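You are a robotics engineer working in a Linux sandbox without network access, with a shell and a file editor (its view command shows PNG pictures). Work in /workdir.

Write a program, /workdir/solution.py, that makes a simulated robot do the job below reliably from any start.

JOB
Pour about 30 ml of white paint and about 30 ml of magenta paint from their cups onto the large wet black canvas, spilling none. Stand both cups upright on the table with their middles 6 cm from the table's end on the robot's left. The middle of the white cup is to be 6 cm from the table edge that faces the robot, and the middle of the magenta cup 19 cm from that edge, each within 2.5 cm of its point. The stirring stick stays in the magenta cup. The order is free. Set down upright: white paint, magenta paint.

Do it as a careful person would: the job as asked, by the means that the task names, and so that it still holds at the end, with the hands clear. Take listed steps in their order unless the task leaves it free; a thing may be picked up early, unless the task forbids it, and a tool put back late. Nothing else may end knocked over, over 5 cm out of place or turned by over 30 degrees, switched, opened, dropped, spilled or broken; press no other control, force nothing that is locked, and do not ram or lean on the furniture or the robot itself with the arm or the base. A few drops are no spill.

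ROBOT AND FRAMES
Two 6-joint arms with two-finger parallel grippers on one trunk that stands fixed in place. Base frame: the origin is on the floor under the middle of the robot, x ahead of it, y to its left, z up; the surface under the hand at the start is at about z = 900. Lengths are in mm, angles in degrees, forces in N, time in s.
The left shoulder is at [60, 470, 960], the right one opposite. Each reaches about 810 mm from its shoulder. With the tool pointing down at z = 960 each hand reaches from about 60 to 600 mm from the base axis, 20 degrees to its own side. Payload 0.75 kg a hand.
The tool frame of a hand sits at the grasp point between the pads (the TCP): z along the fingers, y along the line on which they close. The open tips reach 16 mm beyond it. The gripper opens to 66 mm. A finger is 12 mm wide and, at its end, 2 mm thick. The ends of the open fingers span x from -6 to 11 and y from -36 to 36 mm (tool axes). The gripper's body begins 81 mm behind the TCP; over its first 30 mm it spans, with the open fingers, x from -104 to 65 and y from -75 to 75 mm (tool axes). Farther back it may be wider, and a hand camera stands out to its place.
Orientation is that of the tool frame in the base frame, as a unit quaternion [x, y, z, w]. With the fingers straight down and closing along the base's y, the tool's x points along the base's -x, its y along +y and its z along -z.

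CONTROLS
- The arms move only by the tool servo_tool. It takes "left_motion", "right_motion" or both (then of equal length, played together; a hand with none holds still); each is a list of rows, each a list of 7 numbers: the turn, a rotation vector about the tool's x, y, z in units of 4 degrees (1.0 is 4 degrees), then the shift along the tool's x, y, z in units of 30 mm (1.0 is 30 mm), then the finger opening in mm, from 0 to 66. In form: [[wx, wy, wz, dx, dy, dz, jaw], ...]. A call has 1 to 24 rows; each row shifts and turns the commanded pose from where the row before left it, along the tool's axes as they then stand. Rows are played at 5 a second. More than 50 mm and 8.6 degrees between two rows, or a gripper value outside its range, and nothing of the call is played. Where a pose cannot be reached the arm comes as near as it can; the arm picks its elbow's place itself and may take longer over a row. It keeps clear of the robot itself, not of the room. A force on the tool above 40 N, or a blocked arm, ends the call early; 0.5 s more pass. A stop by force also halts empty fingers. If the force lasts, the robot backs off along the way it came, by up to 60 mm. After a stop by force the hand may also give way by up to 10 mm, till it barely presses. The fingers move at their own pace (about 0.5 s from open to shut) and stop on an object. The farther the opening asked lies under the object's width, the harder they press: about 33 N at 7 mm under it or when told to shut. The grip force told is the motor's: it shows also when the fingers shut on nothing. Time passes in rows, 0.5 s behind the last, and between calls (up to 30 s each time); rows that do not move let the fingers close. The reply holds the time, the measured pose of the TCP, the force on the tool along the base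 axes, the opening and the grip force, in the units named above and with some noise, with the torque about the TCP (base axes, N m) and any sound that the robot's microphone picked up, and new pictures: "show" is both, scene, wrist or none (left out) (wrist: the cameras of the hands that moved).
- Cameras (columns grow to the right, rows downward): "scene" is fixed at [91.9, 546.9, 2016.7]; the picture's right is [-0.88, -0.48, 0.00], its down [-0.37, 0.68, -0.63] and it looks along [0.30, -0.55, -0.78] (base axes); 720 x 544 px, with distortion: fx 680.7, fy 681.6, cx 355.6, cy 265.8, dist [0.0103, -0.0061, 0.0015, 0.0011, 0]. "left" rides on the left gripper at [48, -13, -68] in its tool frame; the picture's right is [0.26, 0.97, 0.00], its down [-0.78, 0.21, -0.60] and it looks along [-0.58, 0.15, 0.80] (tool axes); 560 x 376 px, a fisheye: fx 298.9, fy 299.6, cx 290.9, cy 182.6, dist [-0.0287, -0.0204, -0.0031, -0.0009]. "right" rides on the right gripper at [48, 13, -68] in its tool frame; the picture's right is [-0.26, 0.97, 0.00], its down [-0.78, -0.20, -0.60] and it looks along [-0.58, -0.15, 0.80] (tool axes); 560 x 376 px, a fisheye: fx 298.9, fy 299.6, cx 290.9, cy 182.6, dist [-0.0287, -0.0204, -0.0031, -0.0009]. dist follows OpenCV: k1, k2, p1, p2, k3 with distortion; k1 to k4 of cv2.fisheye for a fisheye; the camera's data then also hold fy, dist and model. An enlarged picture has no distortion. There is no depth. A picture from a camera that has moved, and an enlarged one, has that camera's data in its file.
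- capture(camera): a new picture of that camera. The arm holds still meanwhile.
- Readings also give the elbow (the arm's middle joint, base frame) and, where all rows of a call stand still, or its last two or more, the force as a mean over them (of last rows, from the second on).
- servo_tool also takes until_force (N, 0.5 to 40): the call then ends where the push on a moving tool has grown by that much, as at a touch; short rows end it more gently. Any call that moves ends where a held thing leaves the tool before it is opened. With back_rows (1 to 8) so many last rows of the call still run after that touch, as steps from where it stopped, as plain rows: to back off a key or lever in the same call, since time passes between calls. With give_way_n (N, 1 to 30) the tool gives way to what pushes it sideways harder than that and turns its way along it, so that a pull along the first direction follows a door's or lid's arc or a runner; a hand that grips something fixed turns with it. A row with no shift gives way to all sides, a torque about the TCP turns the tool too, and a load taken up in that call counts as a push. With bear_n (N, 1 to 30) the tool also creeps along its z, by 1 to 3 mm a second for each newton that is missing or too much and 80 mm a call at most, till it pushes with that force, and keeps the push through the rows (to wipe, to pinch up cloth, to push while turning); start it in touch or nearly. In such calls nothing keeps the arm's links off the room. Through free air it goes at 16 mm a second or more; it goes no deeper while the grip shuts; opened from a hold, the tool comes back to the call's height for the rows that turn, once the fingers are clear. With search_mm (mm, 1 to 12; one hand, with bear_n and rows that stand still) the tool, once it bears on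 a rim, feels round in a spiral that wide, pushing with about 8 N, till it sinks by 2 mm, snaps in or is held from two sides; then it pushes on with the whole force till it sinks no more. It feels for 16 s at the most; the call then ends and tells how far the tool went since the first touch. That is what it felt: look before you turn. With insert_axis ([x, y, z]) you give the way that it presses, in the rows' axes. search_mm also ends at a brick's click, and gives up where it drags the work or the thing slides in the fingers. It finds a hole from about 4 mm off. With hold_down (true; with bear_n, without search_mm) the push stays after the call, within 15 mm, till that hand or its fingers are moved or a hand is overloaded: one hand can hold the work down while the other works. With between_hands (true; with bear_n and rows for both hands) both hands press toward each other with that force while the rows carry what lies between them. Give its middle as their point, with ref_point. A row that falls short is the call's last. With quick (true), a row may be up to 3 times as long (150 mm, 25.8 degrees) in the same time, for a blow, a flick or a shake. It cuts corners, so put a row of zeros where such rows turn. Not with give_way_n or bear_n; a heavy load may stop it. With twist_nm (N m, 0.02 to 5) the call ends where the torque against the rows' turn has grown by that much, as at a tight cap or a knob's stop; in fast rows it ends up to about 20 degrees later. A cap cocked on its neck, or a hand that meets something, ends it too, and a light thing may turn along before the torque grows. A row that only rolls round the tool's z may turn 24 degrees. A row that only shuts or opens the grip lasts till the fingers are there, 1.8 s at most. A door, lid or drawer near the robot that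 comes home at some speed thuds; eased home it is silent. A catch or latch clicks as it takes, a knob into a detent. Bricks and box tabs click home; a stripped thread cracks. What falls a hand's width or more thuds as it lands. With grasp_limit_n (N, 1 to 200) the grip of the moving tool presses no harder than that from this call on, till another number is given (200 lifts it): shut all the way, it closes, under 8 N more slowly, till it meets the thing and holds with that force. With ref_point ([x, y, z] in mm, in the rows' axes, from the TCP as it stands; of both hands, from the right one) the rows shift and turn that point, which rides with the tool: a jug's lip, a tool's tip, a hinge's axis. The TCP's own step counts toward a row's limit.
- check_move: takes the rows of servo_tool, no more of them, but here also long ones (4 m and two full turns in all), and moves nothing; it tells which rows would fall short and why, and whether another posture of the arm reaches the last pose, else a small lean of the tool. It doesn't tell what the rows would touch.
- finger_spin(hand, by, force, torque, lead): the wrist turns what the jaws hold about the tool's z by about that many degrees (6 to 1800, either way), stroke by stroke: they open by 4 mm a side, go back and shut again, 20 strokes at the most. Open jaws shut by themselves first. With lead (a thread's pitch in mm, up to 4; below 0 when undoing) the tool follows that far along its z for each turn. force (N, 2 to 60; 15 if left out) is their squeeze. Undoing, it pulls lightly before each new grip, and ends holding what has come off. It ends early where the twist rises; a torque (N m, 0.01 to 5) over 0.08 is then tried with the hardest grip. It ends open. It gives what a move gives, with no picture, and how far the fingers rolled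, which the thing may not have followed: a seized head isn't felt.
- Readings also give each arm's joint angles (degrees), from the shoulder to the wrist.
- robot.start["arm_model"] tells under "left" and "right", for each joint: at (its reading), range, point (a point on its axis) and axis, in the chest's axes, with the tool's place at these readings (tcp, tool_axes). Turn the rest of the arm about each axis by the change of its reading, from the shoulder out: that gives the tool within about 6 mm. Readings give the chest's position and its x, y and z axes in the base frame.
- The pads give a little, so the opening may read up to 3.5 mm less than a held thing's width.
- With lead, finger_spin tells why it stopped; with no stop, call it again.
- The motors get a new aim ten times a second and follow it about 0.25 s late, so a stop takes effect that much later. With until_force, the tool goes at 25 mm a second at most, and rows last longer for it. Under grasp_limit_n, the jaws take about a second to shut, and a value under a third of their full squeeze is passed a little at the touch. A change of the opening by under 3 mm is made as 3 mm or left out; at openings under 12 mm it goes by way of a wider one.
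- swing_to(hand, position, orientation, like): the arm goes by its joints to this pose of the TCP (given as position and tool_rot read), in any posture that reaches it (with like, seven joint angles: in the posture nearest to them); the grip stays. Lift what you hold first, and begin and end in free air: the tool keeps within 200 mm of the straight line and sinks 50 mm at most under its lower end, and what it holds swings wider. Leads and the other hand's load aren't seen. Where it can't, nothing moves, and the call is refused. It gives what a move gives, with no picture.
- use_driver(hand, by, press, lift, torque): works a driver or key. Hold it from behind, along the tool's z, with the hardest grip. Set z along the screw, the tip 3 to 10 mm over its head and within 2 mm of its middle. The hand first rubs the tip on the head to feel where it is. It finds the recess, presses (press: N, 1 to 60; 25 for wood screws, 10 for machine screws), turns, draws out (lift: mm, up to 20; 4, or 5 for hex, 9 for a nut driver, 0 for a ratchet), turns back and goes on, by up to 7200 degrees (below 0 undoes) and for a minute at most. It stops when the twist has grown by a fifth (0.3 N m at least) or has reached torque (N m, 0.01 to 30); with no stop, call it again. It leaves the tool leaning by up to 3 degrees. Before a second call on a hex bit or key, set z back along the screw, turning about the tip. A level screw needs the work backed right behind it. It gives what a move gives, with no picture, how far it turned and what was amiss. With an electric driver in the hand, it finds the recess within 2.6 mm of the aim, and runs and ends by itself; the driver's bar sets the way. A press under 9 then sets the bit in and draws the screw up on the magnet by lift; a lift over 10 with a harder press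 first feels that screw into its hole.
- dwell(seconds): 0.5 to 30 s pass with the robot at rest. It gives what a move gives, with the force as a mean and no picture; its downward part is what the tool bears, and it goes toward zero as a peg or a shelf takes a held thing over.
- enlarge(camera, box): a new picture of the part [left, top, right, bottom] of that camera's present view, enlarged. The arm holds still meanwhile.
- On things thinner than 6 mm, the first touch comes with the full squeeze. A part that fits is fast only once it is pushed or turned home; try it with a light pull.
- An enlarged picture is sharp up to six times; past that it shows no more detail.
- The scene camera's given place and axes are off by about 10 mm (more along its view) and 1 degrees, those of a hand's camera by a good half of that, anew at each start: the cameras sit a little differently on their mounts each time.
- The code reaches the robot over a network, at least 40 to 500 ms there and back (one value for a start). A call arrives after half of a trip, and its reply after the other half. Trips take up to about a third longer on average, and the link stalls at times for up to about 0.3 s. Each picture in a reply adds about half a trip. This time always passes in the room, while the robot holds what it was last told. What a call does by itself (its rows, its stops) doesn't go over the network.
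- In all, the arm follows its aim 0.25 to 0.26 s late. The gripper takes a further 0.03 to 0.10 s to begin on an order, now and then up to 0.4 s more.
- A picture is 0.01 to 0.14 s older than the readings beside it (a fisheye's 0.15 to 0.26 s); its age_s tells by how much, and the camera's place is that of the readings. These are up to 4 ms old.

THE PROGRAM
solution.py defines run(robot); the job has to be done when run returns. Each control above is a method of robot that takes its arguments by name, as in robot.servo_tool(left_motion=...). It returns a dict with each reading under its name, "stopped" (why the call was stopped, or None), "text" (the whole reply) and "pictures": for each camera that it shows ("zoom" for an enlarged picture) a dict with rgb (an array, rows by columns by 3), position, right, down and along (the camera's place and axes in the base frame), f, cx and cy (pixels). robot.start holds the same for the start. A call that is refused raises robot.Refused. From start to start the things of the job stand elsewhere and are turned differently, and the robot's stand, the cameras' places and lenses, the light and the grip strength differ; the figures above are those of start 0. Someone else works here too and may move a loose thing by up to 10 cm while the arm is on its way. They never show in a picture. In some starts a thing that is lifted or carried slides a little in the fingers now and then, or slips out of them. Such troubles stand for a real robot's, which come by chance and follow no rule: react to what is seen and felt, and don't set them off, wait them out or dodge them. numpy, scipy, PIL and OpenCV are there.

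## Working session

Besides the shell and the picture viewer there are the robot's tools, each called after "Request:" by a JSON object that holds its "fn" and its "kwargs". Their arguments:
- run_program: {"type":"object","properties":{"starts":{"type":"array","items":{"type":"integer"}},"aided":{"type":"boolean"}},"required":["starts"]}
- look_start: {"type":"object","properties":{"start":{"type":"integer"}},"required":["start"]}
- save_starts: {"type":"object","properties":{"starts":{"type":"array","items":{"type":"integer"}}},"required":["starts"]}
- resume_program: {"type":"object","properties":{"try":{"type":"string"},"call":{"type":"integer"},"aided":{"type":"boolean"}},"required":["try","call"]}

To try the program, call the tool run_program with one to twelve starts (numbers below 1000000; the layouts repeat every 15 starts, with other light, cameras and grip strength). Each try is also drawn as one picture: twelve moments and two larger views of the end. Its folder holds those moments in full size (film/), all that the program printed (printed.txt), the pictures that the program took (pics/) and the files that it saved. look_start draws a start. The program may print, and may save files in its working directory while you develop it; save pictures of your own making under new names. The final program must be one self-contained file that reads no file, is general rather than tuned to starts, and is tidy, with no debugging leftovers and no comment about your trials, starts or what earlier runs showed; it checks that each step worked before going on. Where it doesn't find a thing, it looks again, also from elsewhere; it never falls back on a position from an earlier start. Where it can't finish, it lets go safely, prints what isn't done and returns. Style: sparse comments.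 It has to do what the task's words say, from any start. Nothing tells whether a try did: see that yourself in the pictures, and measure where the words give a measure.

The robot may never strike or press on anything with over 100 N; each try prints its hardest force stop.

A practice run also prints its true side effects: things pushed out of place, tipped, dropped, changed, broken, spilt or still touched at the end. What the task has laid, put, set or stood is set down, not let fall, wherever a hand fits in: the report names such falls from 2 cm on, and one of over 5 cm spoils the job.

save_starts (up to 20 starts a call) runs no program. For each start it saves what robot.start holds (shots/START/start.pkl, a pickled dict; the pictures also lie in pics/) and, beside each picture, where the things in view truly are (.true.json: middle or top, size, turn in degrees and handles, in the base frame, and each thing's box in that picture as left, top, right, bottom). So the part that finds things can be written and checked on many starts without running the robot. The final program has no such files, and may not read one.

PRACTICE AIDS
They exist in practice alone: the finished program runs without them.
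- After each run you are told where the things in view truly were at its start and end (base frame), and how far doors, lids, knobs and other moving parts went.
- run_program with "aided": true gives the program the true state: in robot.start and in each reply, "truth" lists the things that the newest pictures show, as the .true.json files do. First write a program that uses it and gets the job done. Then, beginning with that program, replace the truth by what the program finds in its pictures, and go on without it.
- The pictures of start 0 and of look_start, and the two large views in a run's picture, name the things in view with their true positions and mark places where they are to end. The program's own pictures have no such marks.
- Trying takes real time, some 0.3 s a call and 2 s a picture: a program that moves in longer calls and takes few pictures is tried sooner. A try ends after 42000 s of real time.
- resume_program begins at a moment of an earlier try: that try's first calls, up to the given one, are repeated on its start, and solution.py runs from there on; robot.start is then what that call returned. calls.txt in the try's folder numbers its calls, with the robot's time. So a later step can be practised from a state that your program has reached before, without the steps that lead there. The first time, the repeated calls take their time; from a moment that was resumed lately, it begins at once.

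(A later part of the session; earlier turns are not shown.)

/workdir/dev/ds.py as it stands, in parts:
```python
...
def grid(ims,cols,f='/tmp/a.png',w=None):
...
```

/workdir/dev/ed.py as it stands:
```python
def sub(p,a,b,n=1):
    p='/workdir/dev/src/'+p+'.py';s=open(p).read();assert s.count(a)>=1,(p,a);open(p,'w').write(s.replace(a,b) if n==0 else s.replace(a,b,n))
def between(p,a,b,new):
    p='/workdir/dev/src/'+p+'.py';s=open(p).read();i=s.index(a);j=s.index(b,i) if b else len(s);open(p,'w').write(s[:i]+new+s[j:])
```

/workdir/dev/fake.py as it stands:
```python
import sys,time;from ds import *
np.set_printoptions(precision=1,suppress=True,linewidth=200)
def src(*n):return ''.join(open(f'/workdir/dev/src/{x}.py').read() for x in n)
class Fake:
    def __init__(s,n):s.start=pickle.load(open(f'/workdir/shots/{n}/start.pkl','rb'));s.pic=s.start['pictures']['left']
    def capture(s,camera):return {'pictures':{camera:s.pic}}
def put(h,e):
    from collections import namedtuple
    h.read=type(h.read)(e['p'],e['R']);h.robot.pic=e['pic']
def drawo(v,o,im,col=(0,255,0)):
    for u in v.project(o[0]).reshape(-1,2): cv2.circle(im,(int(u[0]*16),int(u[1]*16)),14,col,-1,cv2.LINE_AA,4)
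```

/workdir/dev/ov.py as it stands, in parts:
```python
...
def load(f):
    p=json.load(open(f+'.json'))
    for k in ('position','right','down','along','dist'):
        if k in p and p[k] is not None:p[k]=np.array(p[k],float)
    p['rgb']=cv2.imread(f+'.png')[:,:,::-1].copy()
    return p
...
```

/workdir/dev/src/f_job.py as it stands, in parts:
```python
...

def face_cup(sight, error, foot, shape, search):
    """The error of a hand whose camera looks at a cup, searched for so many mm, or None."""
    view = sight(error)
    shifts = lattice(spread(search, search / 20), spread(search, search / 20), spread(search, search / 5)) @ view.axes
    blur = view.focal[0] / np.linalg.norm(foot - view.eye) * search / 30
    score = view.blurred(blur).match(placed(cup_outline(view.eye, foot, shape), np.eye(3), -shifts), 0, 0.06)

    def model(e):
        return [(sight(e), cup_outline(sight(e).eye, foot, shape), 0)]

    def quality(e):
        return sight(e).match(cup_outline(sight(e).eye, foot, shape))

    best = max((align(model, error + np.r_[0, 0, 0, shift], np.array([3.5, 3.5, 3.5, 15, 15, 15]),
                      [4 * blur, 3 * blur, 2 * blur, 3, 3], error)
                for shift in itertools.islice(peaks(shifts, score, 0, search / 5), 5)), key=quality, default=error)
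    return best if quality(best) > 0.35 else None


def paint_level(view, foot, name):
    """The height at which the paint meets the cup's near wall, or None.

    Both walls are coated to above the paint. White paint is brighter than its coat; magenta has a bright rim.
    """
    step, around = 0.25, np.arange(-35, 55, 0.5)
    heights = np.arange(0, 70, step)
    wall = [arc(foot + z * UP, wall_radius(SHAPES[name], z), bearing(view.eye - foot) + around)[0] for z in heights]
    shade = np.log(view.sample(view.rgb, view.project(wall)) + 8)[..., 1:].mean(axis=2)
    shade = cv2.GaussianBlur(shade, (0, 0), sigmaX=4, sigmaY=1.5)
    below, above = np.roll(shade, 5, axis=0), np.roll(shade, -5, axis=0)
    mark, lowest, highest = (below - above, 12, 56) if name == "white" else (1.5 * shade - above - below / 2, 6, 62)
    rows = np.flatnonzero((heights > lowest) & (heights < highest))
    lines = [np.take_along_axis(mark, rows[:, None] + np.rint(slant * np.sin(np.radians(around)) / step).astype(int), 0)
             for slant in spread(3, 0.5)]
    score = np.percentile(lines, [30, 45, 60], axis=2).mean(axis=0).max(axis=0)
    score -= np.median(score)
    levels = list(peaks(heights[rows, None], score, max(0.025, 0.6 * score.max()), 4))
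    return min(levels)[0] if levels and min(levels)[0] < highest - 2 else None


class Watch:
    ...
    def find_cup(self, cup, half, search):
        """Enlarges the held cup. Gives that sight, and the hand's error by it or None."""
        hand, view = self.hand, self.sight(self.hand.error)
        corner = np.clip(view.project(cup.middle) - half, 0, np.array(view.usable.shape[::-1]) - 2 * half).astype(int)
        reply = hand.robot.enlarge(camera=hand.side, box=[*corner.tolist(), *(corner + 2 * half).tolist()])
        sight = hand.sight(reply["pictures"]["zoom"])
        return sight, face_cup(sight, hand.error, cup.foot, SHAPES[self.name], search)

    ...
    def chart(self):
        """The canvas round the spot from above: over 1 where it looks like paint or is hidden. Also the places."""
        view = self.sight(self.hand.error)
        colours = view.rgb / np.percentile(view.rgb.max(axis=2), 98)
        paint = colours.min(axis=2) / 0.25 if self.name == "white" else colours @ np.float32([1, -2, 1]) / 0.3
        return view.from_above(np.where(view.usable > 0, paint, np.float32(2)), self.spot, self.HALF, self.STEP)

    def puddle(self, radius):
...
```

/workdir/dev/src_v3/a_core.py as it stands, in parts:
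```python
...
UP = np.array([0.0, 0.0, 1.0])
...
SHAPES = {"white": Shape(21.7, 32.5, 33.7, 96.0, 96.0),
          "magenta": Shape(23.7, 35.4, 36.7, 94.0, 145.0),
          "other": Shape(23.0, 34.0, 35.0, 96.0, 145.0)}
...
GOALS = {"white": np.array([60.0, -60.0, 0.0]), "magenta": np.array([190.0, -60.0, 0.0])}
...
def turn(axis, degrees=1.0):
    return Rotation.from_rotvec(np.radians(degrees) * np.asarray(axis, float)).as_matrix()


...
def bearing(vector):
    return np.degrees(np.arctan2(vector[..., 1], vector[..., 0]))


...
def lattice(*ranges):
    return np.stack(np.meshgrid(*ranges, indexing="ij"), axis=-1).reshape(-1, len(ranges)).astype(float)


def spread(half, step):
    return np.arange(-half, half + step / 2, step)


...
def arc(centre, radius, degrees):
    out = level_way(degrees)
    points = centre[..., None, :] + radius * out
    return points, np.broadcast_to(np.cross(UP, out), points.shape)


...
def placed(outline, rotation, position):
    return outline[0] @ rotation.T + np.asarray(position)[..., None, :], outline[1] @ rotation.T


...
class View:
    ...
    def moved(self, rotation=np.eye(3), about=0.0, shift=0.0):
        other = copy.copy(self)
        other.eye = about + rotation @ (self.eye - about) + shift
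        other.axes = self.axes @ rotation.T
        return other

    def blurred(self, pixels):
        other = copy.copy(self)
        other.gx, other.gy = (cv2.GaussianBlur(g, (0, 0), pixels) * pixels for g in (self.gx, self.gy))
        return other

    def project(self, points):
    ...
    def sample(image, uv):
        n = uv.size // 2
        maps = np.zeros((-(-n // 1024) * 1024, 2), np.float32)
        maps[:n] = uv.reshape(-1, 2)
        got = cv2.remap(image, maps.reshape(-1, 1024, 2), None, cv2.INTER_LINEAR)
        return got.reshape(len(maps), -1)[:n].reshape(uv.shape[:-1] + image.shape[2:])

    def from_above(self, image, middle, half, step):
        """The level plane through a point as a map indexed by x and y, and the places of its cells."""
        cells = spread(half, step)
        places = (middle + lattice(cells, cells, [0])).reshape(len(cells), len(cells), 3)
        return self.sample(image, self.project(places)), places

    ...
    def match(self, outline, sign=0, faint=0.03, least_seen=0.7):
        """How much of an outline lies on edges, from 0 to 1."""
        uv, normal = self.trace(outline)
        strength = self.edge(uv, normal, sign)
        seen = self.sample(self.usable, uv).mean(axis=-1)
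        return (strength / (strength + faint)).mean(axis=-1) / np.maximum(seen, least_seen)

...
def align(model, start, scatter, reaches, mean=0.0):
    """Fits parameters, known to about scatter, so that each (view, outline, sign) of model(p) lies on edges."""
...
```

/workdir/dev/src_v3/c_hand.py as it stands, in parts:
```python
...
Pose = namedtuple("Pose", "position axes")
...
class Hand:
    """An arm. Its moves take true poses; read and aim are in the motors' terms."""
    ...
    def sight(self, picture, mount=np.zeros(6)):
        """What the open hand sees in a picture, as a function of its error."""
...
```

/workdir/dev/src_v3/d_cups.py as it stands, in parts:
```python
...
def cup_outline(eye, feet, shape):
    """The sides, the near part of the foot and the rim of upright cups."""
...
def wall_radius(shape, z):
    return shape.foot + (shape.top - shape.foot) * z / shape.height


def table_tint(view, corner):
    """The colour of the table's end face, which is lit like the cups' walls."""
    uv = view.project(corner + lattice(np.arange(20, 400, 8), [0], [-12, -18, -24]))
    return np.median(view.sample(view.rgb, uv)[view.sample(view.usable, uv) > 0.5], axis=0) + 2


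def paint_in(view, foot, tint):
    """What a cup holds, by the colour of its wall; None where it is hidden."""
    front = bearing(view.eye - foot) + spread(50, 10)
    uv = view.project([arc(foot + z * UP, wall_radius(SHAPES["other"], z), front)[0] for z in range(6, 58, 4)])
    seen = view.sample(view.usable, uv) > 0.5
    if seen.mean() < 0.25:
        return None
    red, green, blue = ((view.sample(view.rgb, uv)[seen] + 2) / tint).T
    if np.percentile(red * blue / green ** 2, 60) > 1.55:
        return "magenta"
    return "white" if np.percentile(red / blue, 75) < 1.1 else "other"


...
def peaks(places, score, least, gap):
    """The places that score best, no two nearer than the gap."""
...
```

View /tmp/a.png

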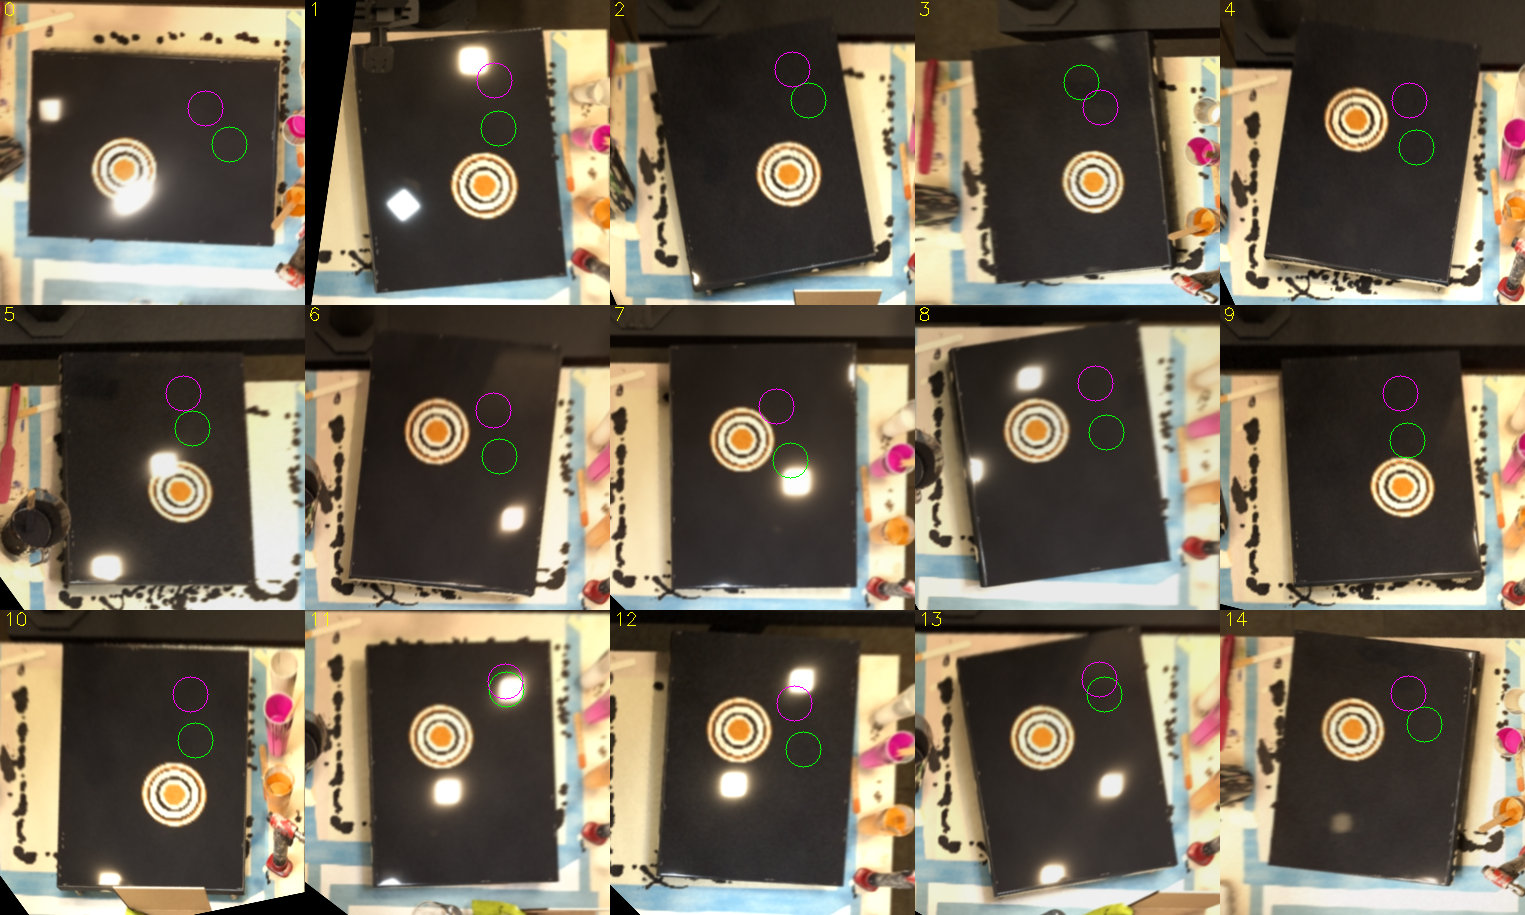

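```bash
cd /workdir/dev; python - <<'E'
from ed import *
between('f_job','def face_cup(','def paint_level(','''def paint_map(view, name):
    """Over 1 where a picture has that paint's colour."""
    colours = view.rgb / np.percentile(view.rgb.max(axis=2), 98)
    return colours.min(axis=2) / 0.25 if name == "white" else colours @ np.float32([1, -2, 1]) / 0.3


def face_cup(sight, error, foot, name, search):
    """The error of a hand whose camera looks at a cup, searched for so many mm, or None."""
    view, shape = sight(error), SHAPES[name]
    painted = (paint_map(view, name) > 1).astype(np.float32)
    wall = front_wall(view.eye, foot, shape, (8, 18, 28))

    def model(e):
        return [(sight(e), cup_outline(sight(e).eye, foot, shape), 0)]

    def quality(e):
        seen = sight(e)
        return seen.match(cup_outline(seen.eye, foot, shape)) * seen.sample(painted, seen.project(wall)).mean()

    shifts = lattice(spread(search, search / 20), spread(search, search / 20), spread(search, search / 5)) @ view.axes
    blur = view.focal[0] / np.linalg.norm(foot - view.eye) * search / 30
    score = view.blurred(blur).match(placed(cup_outline(view.eye, foot, shape), np.eye(3), -shifts), 0, 0.06)
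    score *= view.sample(painted, view.project(wall - shifts[:, None])).mean(axis=1)
    best = max((align(model, error + np.r_[0, 0, 0, shift], np.array([3.5, 3.5, 3.5, 15, 15, 15]),
                      [4 * blur, 3 * blur, 2 * blur, 3, 3], error)
                for shift in itertools.islice(peaks(shifts, score, 0, search / 5), 5)), key=quality, default=error)
    return best if quality(best) > 0.35 else None


''')
sub('f_job','face_cup(sight, hand.error, cup.foot, SHAPES[self.name], search)','face_cup(sight, hand.error, cup.foot, self.name, search)')
sub('f_job','''        colours = view.rgb / np.percentile(view.rgb.max(axis=2), 98)
        paint = colours.min(axis=2) / 0.25 if self.name == "white" else colours @ np.float32([1, -2, 1]) / 0.3
        return view.from_above(np.where(view.usable > 0, paint, np.float32(2)), self.spot, self.HALF, self.STEP)
''','''        paint = np.where(view.usable > 0, paint_map(view, self.name), np.float32(2))
        return view.from_above(paint, self.spot, self.HALF, self.STEP)
''')
sub('d_cups','''def table_tint(''','''def front_wall(eye, foot, shape, heights):
    front = bearing(eye - foot) + spread(50, 10)
    return np.concatenate([arc(foot + z * UP, wall_radius(shape, z), front)[0] for z in heights])


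def table_tint(''')
sub('d_cups','''    front = bearing(view.eye - foot) + spread(50, 10)
    uv = view.project([arc(foot + z * UP, wall_radius(SHAPES["other"], z), front)[0] for z in range(6, 58, 4)])
''','''    uv = view.project(front_wall(view.eye, foot, SHAPES["other"], range(6, 58, 4)))
''')
E
cat > t_face.py <<'E'
from rp import *
import pickle, multiprocessing as mp
S=pickle.load(open('finds.pkl','rb'))
def one(i):
    run,e=S[i];h=Hand(Fake(int(run.split('start')[1])%15),'right');h.read=Pose(*e['read']);s=h.sight(e['zoom']);f=e['cup'][0];n=e['name']
    er=face_cup(s,e['error0'],f,n,{140:60,85:20,120:40}[e['half']])
    if er is None:return i,None,0,0,0
    v=s(er);q=v.match(cup_outline(v.eye,f,SHAPES[n]));c=v.sample((paint_map(v,n)>1).astype(np.float32),v.project(front_wall(v.eye,f,SHAPES[n],(8,18,28)))).mean()
    d=np.inf if e['error'] is None else np.linalg.norm((s(e['error']).project(f)-v.project(f)))
    return i,er,q,c,d
if __name__=='__main__':
    print(mp.cpu_count())
    with mp.Pool(min(8,mp.cpu_count())) as p:R=p.map(one,range(len(S)))
    for n in GOALS:
        a=np.array([(q,c) for i,er,q,c,d in R if er is not None and S[i][1]['name']==n]);print(n,len(a),'q',np.percentile(a[:,0],[0,5,50]).round(2),'c',np.percentile(a[:,1],[0,5,50]).round(2))
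    for i,er,q,c,d in R:
        run,e=S[i]
        if er is None or d>6 or q*c<.45:print(run[9:],e['name'],e['half'],f"t{e['t']:.0f} q{q:.2f} c{c:.2f} d{d:.0f}",er if er is None else er.round(1))
E
time python t_face.py
```

```text
2
white 72 q [0.5 0.5 0.7] c [0.8 0.8 1. ]
magenta 128 q [0.5 0.6 0.6] c [0.6 0.8 1. ]
11 white 85 t384 q0.48 c1.00 d14 [ -0.1  -0.6  -0.9  22.8 -24.8   0. ]
50 magenta 85 t190 q0.50 c0.96 d23 [ -3.9   0.9   1.   -6.8 -10.9   1.9]
50 magenta 85 t260 q0.56 c0.97 d14 [ -3.9   1.    1.1  -7.1 -13.4   1.6]
50 magenta 120 t260 q0.57 c0.97 d15 [ -4.2   1.1   1.   -6.8 -18.5   4.2]
54 magenta 140 t210 q0.45 c0.85 d74 [  7.1   1.2   0.3 -13.9   1.7 -12.3]
54 magenta 140 t210 q0.00 c0.00 d0 None
54 magenta 85 t210 q0.00 c0.00 d0 None
54 magenta 120 t210 q0.00 c0.00 d0 None
54 magenta 85 t293 q0.00 c0.00 d0 None
54 magenta 120 t293 q0.00 c0.00 d0 None
61 magenta 140 t231 q0.00 c0.00 d0 None
61 magenta 140 t231 q0.00 c0.00 d0 None
61 magenta 85 t231 q0.00 c0.00 d0 None
61 magenta 85 t301 q0.00 c0.00 d0 None
61 magenta 85 t340 q0.00 c0.00 d0 None
61 magenta 85 t380 q0.00 c0.00 d0 None
61 magenta 140 t451 q0.64 c0.70 d1 [  0.5   2.6  -0.2 -25.1   2.   -1.3]
61 magenta 85 t451 q0.65 c0.64 d0 [ -0.9   3.   -0.2 -25.3   1.6  10.7]
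61 magenta 85 t1598 q0.56 c0.97 d16 [ -1.1   1.7  -0.3 -28.7 -19.7  -0.6]
61 magenta 85 t1735 q0.56 c0.79 d0 [  2.3   3.1  -0.  -26.6  -1.9 -18.7]
61 magenta 85 t1772 q0.00 c0.00 d0 None
real	3m3.033s
user	4m45.616s
sys	0m38.693s
```

```bash
cd /workdir/dev; cat > zf2.py <<'E'
from rp import *
import pickle
S=pickle.load(open('finds.pkl','rb'));ims=[]
for run,e in S:
    if e['half']==140 and ((run[-2:]=='54' and e['name']=='magenta') or (run[-2:]=='61' and e['t'] in (e['t'],) and 200<e['t']<460)):
        h=Hand(Fake(int(run.split('start')[1])%15),'right');h.read=Pose(*e['read']);s=h.sight(e['zoom']);v=s(e['error0']);f=e['cup'][0]
        im=np.clip(v.colour*220,0,255).astype(np.uint8).copy();drawo(v,cup_outline(v.eye,f,SHAPES['magenta']),im,(0,255,0))
        im=cv2.resize(im,(380,380));cv2.putText(im,f"{run[9:]} t{e['t']:.0f} h{bearing(h.read.axes[:,2]):.0f}",(3,15),0,.5,(255,255,0));ims.append(im)
        print(run[9:],e['error0'].round(1),h.read.position.round(),f.round())
grid(ims[:10],5)
E
python zf2.py | head -10
```

```text
54 [  2.2   2.1   0.2 -11.2  11.6  -4.1] [ 493. -233. 1133.] [ 473.   -1. 1050.]
54 [  4.7   2.   -0.2 -10.    8.5 -13.9] [ 407. -216. 1138.] [ 473.   -1. 1050.]
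54 [  5.3   1.7  -5.   -8.1 -18.9  -8.5] [ 389. -182. 1135.] [ 473.   -1. 1050.]
61 [ -2.9   2.1   0.4 -15.2   1.9  16. ] [ 520. -250. 1119.] [ 496.  -27. 1034.]
61 [ -2.8   3.7   0.4 -15.   -2.8  14.9] [ 440. -233. 1127.] [ 496.  -27. 1034.]
61 [ -0.6   3.5  -3.2  -9.8 -14.9   1.9] [ 422. -216. 1127.] [ 496.  -27. 1034.]
61 [ -0.4   3.8  -4.1 -17.2 -39.5   3.1] [ 441. -222. 1142.] [ 431.  -42. 1057.]
61 [  0.3   2.4  -1.1 -24.7  -3.3  -4.5] [ 460. -258. 1154.] [ 431.  -42. 1057.]
61 [  0.3   2.6  -1.1 -24.7  -3.2  -3.7] [ 375. -244. 1151.] [ 431.  -42. 1057.]
61 [ -0.2   3.3  -0.2 -24.9   2.3   6.3] [ 515. -257. 1140.] [ 431.  -42. 1057.]
```

View /tmp/a.png

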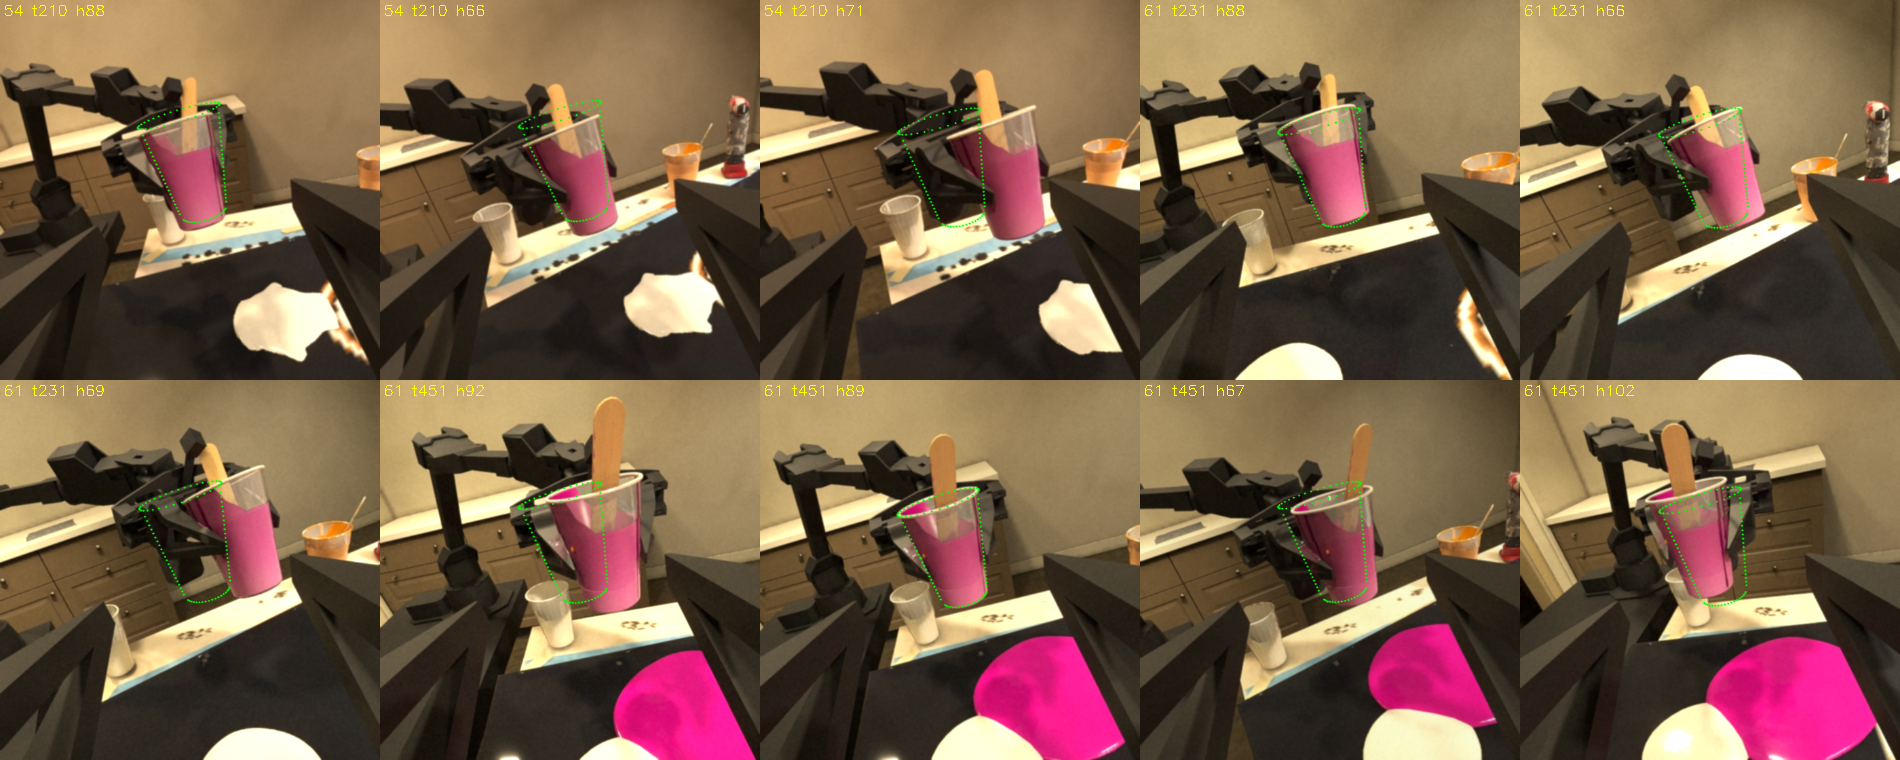

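```bash
cd /workdir/dev; cat > zf3.py <<'E'
from rp import *
import pickle
S=pickle.load(open('finds.pkl','rb'));ims=[]
sel=[(r,e) for r,e in S if e['half']==140 and e['name']=='magenta' and r[-2:] in('54','61') and e['t']<240]
for run,e in (sel[1],sel[4]):
    h=Hand(Fake(int(run.split('start')[1])%15),'right');h.read=Pose(*e['read']);sight=h.sight(e['zoom']);error=e['error0'];foot=e['cup'][0];search=60
    view,shape=sight(error),SHAPES['magenta'];painted=(paint_map(view,'magenta')>1).astype(np.float32);wall=front_wall(view.eye,foot,shape,(8,18,28))
    model=lambda e:[(sight(e),cup_outline(sight(e).eye,foot,shape),0)]
    q=lambda e:(round(float(sight(e).match(cup_outline(sight(e).eye,foot,shape))),2),round(float(view.sample(painted,sight(e).project(wall)).mean()),2))
    shifts=lattice(spread(search,search/20),spread(search,search/20),spread(search,search/5))@view.axes
    blur=view.focal[0]/np.linalg.norm(foot-view.eye)*search/30
    score=view.blurred(blur).match(placed(cup_outline(view.eye,foot,shape),np.eye(3),-shifts),0,0.06)*view.sample(painted,view.project(wall-shifts[:,None])).mean(axis=1)
    print(run,'blur',blur,view.rgb.shape)
    for s in itertools.islice(peaks(shifts,score,0,search/5),5):
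        p=error+np.r_[0,0,0,s];out=[(view.axes@s).round(),round(score[np.argmin(np.linalg.norm(shifts-s,axis=1))],2),q(p)]
        im=np.clip(view.colour*220,0,255).astype(np.uint8).copy();drawo(sight(p),cup_outline(sight(p).eye,foot,shape),im,(0,255,0))
        for r in [4*blur,3*blur,2*blur,3,3]:
            p=align(model,p,np.array([3.5,3.5,3.5,15,15,15]),[r],error);out.append(q(p))
        drawo(sight(p),cup_outline(sight(p).eye,foot,shape),im,(255,255,0));ims.append(cv2.resize(im[60:-140,160:-40],(380,380)));print(*out)
grid(ims,5)
E
python zf3.py
```

```text
017_start54 blur 2.8535648536971183 (560, 560, 3)
[-12.  -9. -60.] 0.31 (0.34, 0.91) (0.39, 0.85) (0.37, 0.85) (0.44, 0.85) (0.44, 0.85) (0.45, 0.86)
[ -9. -12. -12.] 0.31 (0.43, 0.88) (0.44, 0.8) (0.45, 0.79) (0.46, 0.79) (0.45, 0.79) (0.45, 0.79)
[ -9. -12. -24.] 0.3 (0.38, 0.82) (0.43, 0.81) (0.42, 0.81) (0.43, 0.81) (0.43, 0.8) (0.43, 0.8)
[ -9. -15.   0.] 0.29 (0.35, 0.84) (0.44, 0.82) (0.44, 0.81) (0.44, 0.8) (0.44, 0.8) (0.44, 0.8)
[ -6.  18. -60.] 0.28 (0.27, 0.94) (0.33, 0.91) (0.32, 0.9) (0.32, 0.88) (0.32, 0.88) (0.31, 0.86)
017_start61 blur 2.84518255344813 (560, 560, 3)
[-24.   9. -60.] 0.28 (0.24, 1.0) (0.23, 0.92) (0.33, 0.83) (0.33, 0.82) (0.32, 0.82) (0.33, 0.82)
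[-15.   3.  -0.] 0.28 (0.28, 0.91) (0.32, 0.82) (0.33, 0.81) (0.37, 0.79) (0.38, 0.78) (0.38, 0.78)
[-12.  -3.  24.] 0.27 (0.31, 0.81) (0.35, 0.76) (0.34, 0.76) (0.33, 0.78) (0.32, 0.78) (0.32, 0.78)
[-12.   0.  12.] 0.27 (0.29, 0.82) (0.32, 0.76) (0.32, 0.76) (0.33, 0.77) (0.33, 0.78) (0.32, 0.79)
[-12.  39. -60.] 0.26 (0.27, 1.0) (0.23, 0.97) (0.28, 0.96) (0.28, 0.94) (0.29, 0.94) (0.3, 0.95)
```

View /tmp/a.png

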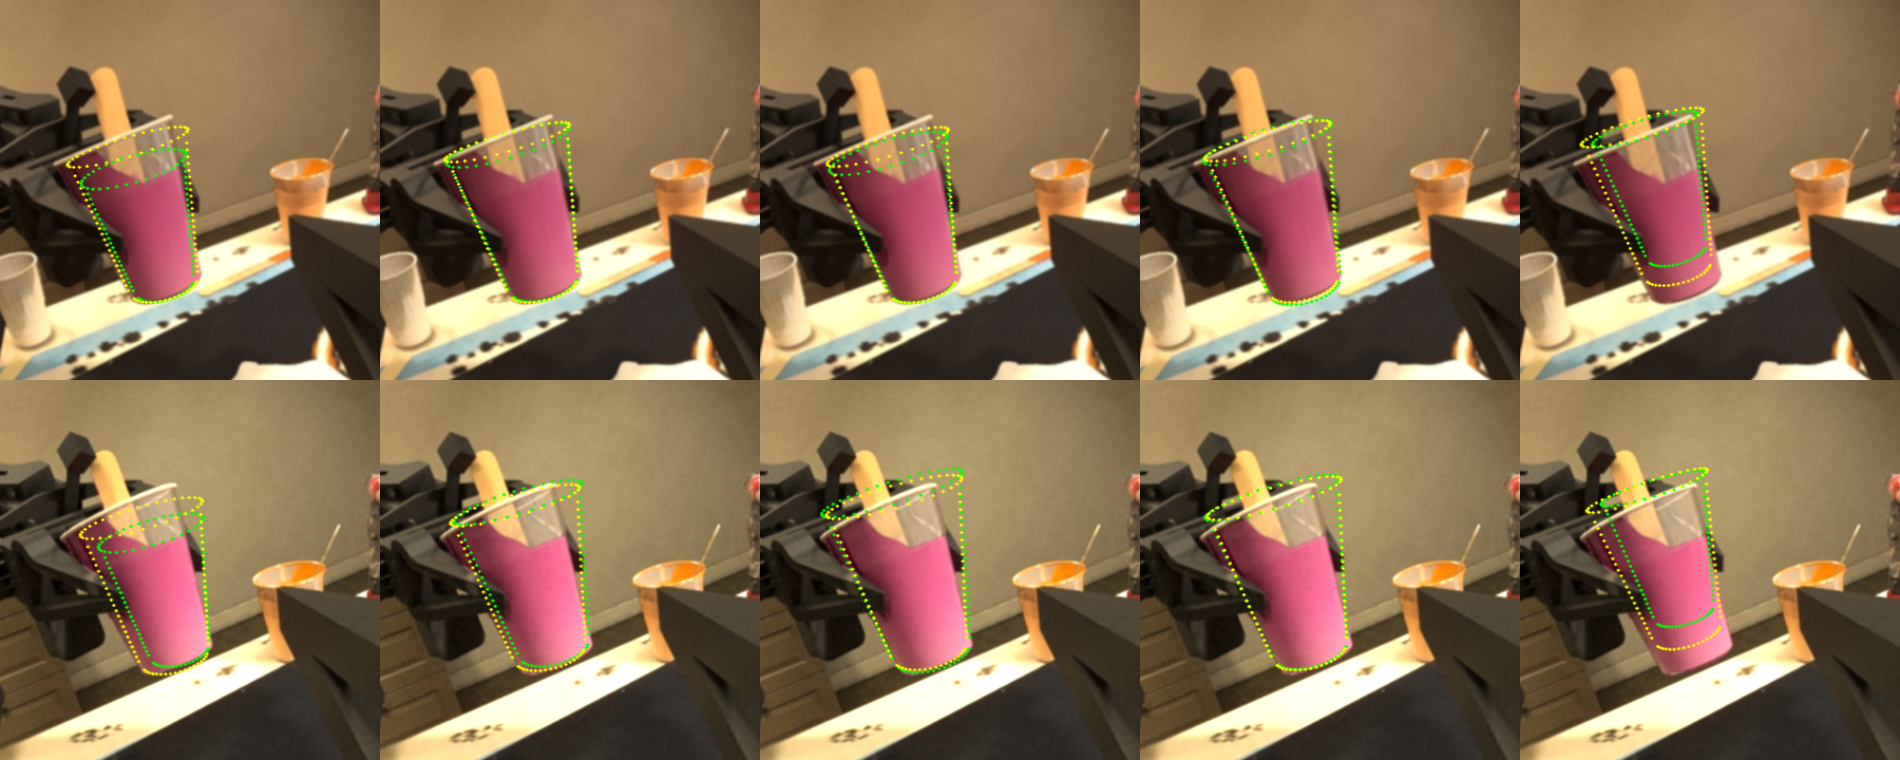

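```bash
cd /workdir/dev; cat > t_w.py <<'E'
from rp import *
import pickle
for run in sorted(os.path.basename(p) for a in ('015','017') for p in glob.glob(f'/workdir/runs/{a}*')):
    L=pickle.load(open(f'/workdir/runs/{run}/log.pkl','rb'));seq=[];k=0
    for e in L:
        if e['kind']=='steer' and e['side']=='left':
            if e['w']<64.5:seq.append(e)
            elif seq:
                k+=1
                if k<3:
                    w=[s['w'] for s in seq];p=seq[0]['true'];r=seq[0]['read'];a=seq[0]['aim']
                    print(run[9:],k,f"z {p[0][2]-900:.0f} pitch {-np.degrees(np.arcsin(p[1][2,2])):.1f} roll {np.degrees(p[1][2,1]):.1f} g {seq[0]['g']} {seq[3]['g']} w",*w[:6],'..',min(w),max(w),w[-1])
                seq=[]
E
python t_w.py; grep -n "" /workdir/runs/017_start54/calls.txt | sed -n '98,116p' | cut -c1-170
```

```text
35 1 z 44 pitch 15.1 roll 0.1 g 3.4 2.2 w 50.0 49.5 49.5 49.5 49.5 49.5 .. 49.5 50.0 49.5
35 2 z 46 pitch 15.2 roll 0.3 g 2.1 2.4 w 55.2 55.0 55.0 55.0 55.0 55.0 .. 55.0 55.2 55.2
46 1 z 45 pitch 15.2 roll -0.4 g 4.2 2.9 w 50.2 49.8 49.4 49.8 49.8 49.8 .. 49.4 50.2 49.8
46 2 z 45 pitch 14.9 roll -0.2 g 4.4 4.5 w 53.6 53.6 53.6 53.6 53.6 53.6 .. 53.6 53.6 53.6
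48 1 z 45 pitch 15.0 roll 0.0 g 3.8 2.7 w 50.5 50.2 50.2 50.2 50.2 50.2 .. 50.2 50.5 50.2
48 2 z 46 pitch 15.0 roll 0.0 g 2.7 2.8 w 55.1 54.8 54.8 54.8 54.8 54.8 .. 53.6 55.1 53.6
49 1 z 46 pitch 15.0 roll -0.1 g 4.2 3.8 w 50.7 50.4 50.4 50.4 50.4 50.4 .. 50.4 50.7 50.4
49 2 z 45 pitch 14.9 roll -0.2 g 5.6 4.0 w 54.1 53.8 53.8 53.8 53.8 53.8 .. 53.8 54.1 53.8
50 1 z 47 pitch 15.0 roll 0.0 g 3.0 3.1 w 49.9 49.9 49.9 49.9 49.9 49.9 .. 49.9 49.9 49.9
50 2 z 46 pitch 14.7 roll 0.0 g 3.4 3.5 w 53.9 53.9 53.9 53.9 53.9 53.9 .. 53.9 54.0 53.9
51 1 z 47 pitch 14.9 roll -0.1 g 3.9 3.6 w 49.6 49.6 49.6 49.6 49.6 49.6 .. 49.3 49.6 49.3
51 2 z 47 pitch 15.1 roll -0.2 g 4.4 4.1 w 53.6 53.4 53.4 53.4 53.4 53.4 .. 53.4 53.6 53.4
54 1 z 46 pitch 15.0 roll -0.0 g 4.2 4.5 w 49.1 49.1 49.1 49.1 48.9 48.9 .. 48.9 49.1 48.9
54 2 z 45 pitch 15.1 roll -0.3 g 5.0 2.9 w 53.2 54.8 54.8 54.8 54.8 54.8 .. 53.2 55.1 54.0
56 1 z 45 pitch 15.4 roll -0.2 g 2.2 5.0 w 50.9 49.8 49.8 49.8 49.8 49.8 .. 49.8 50.9 49.8
56 2 z 47 pitch 15.1 roll 0.1 g 3.9 3.9 w 55.1 55.1 55.1 55.1 55.1 55.1 .. 55.1 55.1 55.1
61 1 z 45 pitch 15.0 roll -0.1 g 5.5 4.2 w 49.9 49.9 49.9 49.9 49.9 49.9 .. 49.4 49.9 49.4
61 2 z 46 pitch 14.6 roll -0.1 g 3.9 2.4 w 54.2 57.0 57.0 57.0 57.0 57.0 .. 54.2 57.1 56.0
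98:98 173.6 s capture
99:99 174.2 s enlarge
100:100 175.5 s servo_tool
101:101 176.5 s servo_tool
102:102 176.7 s capture
103:103 180.3 s servo_tool
104:104 180.4 s capture
105:105 183.6 s servo_tool
106:106 185.1 s servo_tool
107:107 186.5 s servo_tool
108:108 190.3 s servo_tool
109:109 192.7 s servo_tool
110:110 194.8 s servo_tool
111:111 197.4 s servo_tool
112:112 197.6 s capture
113:113 202.3 s servo_tool
114:114 203.8 s servo_tool
115:115 205.2 s servo_tool
116:116 210.1 s servo_tool
```

```bash
cd /workdir/dev; cat > t_lean.py <<'E'
from rp import *
import pickle
S=pickle.load(open('finds.pkl','rb'));done=set()
for run,e in S:
    key=(run,e['name'],round(e['t']))
    if e['half']!=85 or key in done or e['t']>460 or run[:3]=='016' or e['error'] is None:continue
    done.add(key);h=Hand(Fake(int(run.split('start')[1])%15),'right');h.read=Pose(*e['read']);foot=e['cup'][0];shape=SHAPES[e['name']]
    if e['name']=='white' and run not in done:done.add(run);base=e['error'][:3]
    v0=h.sight(e['zoom'])(np.r_[base,e['error'][3:]]);v1=h.sight(e['zoom'])(e['error']);mid=foot+46*UP
    d=lambda v:(mid-v.eye)@v.axes.T
    v0=v0.moved(shift=(d(v0)-d(v1))@v0.axes)
    def cam(p):return v0.moved(turn([p[0],p[1],0]),mid,p[2:])
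    model=lambda p:[(cam(p),cup_outline(cam(p).eye,foot,shape),0)]
    q=lambda p:cam(p).match(cup_outline(cam(p).eye,foot,shape))
    b=max((align(model,[a,c,0,0,0],np.array([20,20,30,30,30]),[10,6,4,3]) for a in(-6,0,6,12) for c in(-3,3)),key=q)
    print(run[9:],e['name'][0],f"t{e['t']:.0f} q {q(b):.2f} was {v1.match(cup_outline(v1.eye,foot,shape)):.2f} lean about x,y",b[:2].round(1),'level',paint_level(cam(b),foot,e['name']))
E
python t_lean.py
```

```text
35 w t58 q 0.71 was 0.69 lean about x,y [-1.  -0.1] level 46.25
35 w t140 q 0.66 was 0.62 lean about x,y [-2.   0.1] level 33.75
35 m t219 q 0.64 was 0.67 lean about x,y [1.2 1.1] level 53.25
35 m t291 q 0.62 was 0.63 lean about x,y [ 6.2 -1.8] level 41.25
46 w t55 q 0.70 was 0.71 lean about x,y [ 0. -0.] level 41.0
46 w t130 q 0.67 was 0.67 lean about x,y [0.8 0.1] level None
46 m t203 q 0.62 was 0.60 lean about x,y [-2.9 -0.7] level 49.75
46 m t270 q 0.63 was 0.61 lean about x,y [-1.9 -0.4] level 39.5
46 m t310 q 0.60 was 0.59 lean about x,y [0.9 0.1] level 37.25
48 w t52 q 0.74 was 0.74 lean about x,y [0. 0.] level 49.0
48 w t122 q 0.70 was 0.70 lean about x,y [ 1.  -0.4] level 33.5
48 m t191 q 0.67 was 0.68 lean about x,y [ 0.6 -0.3] level 48.0
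48 m t257 q 0.67 was 0.66 lean about x,y [ 1.4 -0.4] level 37.25
49 w t55 q 0.73 was 0.73 lean about x,y [0. 0.] level 51.25
49 w t156 q 0.70 was 0.70 lean about x,y [ 0.2 -0.5] level 39.0
49 m t229 q 0.62 was 0.63 lean about x,y [0.6 1.2] level 51.25
49 m t286 q 0.60 was 0.63 lean about x,y [5.3 2. ] level None
50 w t51 q 0.75 was 0.70 lean about x,y [-1.8 -0. ] level 47.25
50 w t123 q 0.68 was 0.65 lean about x,y [-2.5 -0.3] level 33.75
50 m t190 q 0.63 was 0.55 lean about x,y [6.8 0.7] level 51.75
50 m t260 q 0.57 was 0.56 lean about x,y [10.3  0.1] level None
51 w t50 q 0.63 was 0.62 lean about x,y [6.4 0.4] level 44.25
51 w t114 q 0.61 was 0.61 lean about x,y [0.2 0.4] level 34.0
51 m t180 q 0.56 was 0.59 lean about x,y [-0.3 -1.2] level 52.5
51 m t245 q 0.55 was 0.60 lean about x,y [0.2 2.7] level None
54 w t50 q 0.74 was 0.75 lean about x,y [-0.  0.] level 41.0
54 w t141 q 0.71 was 0.66 lean about x,y [4.8 0.5] level 24.75
54 m t210 q 0.57 was 0.57 lean about x,y [12.5  2.3] level None
56 w t61 q 0.74 was 0.74 lean about x,y [-0. -0.] level 45.0
56 w t132 q 0.74 was 0.74 lean about x,y [ 0.1 -0.2] level 31.5
56 m t208 q 0.66 was 0.67 lean about x,y [-1.5 -0.4] level 46.5
56 m t282 q 0.64 was 0.64 lean about x,y [-0.6 -0.9] level None
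61 w t54 q 0.67 was 0.68 lean about x,y [-1.5 -0.1] level 40.5
61 w t118 q 0.67 was 0.67 lean about x,y [0.5 0.1] level 29.0
61 w t158 q 0.63 was 0.64 lean about x,y [0.8 0.3] level None
61 m t231 q 0.54 was 0.51 lean about x,y [14.   3.7] level None
61 m t301 q 0.42 was 0.36 lean about x,y [11.5  3.2] level 13.0
61 m t340 q 0.38 was 0.37 lean about x,y [11.7  4. ] level 11.75
61 m t380 q 0.39 was 0.37 lean about x,y [11.6  3.6] level 12.0
61 m t451 q 0.62 was 0.65 lean about x,y [4.9 0.9] level 20.25
```

```bash
cd /workdir/runs; ls 017_start54 006_start0 | head -30; cd ../dev; grep -n "grasp_limit_n\|GRIP_N *=" p*.py v_core.py src_v1/*.py src_v2/*.py | cut -c1-200; for r in 006_start0 007_start0 008_start0; do echo == $r; grep -i -m12 "grip\|width\|grasp" ../runs/$r/printed.txt | cut -c1-160; done
```

```text
006_start0:
calls.txt
data.pkl
film
film.png
pics
printed.txt
solution.py

017_start54:
calls.txt
film
film.png
log.pkl
pics
printed.txt
solution.py
p2.py:9:    a.go(a.cp,jaw=0,grasp_limit_n=10,hold=5,show='wrist');a.tell('shut');print(a.o['text'])
p3.py:18:        a.go(a.cp,jaw=0,grasp_limit_n=10,hold=5,show='wrist');a.tell('shut')
p6.py:24:        a.go(a.cp,jaw=0,grasp_limit_n=12,hold=5,show='wrist');a.tell('shut')
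p7.py:29:        a.go(a.cp,jaw=0,grasp_limit_n=12,hold=5,show='wrist');a.tell('shut');D[k+'held']=a.o['pictures']['left']
p8.py:20:        a.go(a.cp,jaw=0,grasp_limit_n=4,hold=8,show='wrist');a.tell('shut')
src_v1/f_job.py:53:CARRY_Z, GRIP_N = 1140.0, 4.0
src_v1/f_job.py:116:        left.grip(0, grasp_limit_n=GRIP_N)
src_v2/f_job.py:128:GRIP_N = 4.0
src_v2/f_job.py:202:        left.grip(0, grasp_limit_n=GRIP_N)
== 006_start0
== 007_start0
== 008_start0
```

```bash
cd /workdir/dev; sed -i "s/('015','017')/('013','014','016','017_start61')/; s/if k<3:/if k<12:/" t_w.py; python t_w.py
```

```text
1 1 z 45 pitch 15.2 roll 0.0 g 3.2 3.0 w 49.4 49.4 49.4 49.4 49.4 49.4 .. 49.4 49.4 49.4
1 2 z 44 pitch 14.8 roll 0.3 g 2.1 4.2 w 55.1 54.3 54.3 54.3 54.3 54.3 .. 54.3 55.1 54.3
2 1 z 45 pitch 15.0 roll -0.3 g 4.8 4.7 w 49.4 49.4 49.4 49.4 49.4 49.4 .. 49.1 49.4 49.1
2 2 z 44 pitch 14.8 roll 0.3 g 2.9 3.7 w 54.8 54.3 54.3 54.3 54.3 54.3 .. 53.7 54.8 53.7
2 3 z 46 pitch 14.8 roll 0.2 g 2.4 2.0 w 56.4 57.8 57.8 57.8 57.8 57.8 .. 56.4 57.8 57.0
3 1 z 46 pitch 14.8 roll 0.2 g 4.2 4.1 w 50.2 50.2 50.2 49.9 49.9 49.9 .. 49.6 50.2 49.6
3 2 z 38 pitch 14.7 roll 0.3 g 4.8 4.4 w 55.4 55.4 55.4 55.4 55.4 55.4 .. 47.8 55.4 48.1
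5 1 z 45 pitch 15.3 roll 0.1 g 5.2 4.1 w 48.1 48.1 48.1 48.1 48.1 48.1 .. 48.0 48.1 48.0Traceback (most recent call last):
  File "/workdir/dev/t_w.py", line 12, in <module>
    print(run[9:],k,f"z {p[0][2]-900:.0f} pitch {-np.degrees(np.arcsin(p[1][2,2])):.1f} roll {np.degrees(p[1][2,1]):.1f} g {seq[0]['g']} {seq[3]['g']} w",*w[:6],'..',min(w),max(w),w[-1])
                                                                                                                                          ~~~^^^
IndexError: list index out of range
```

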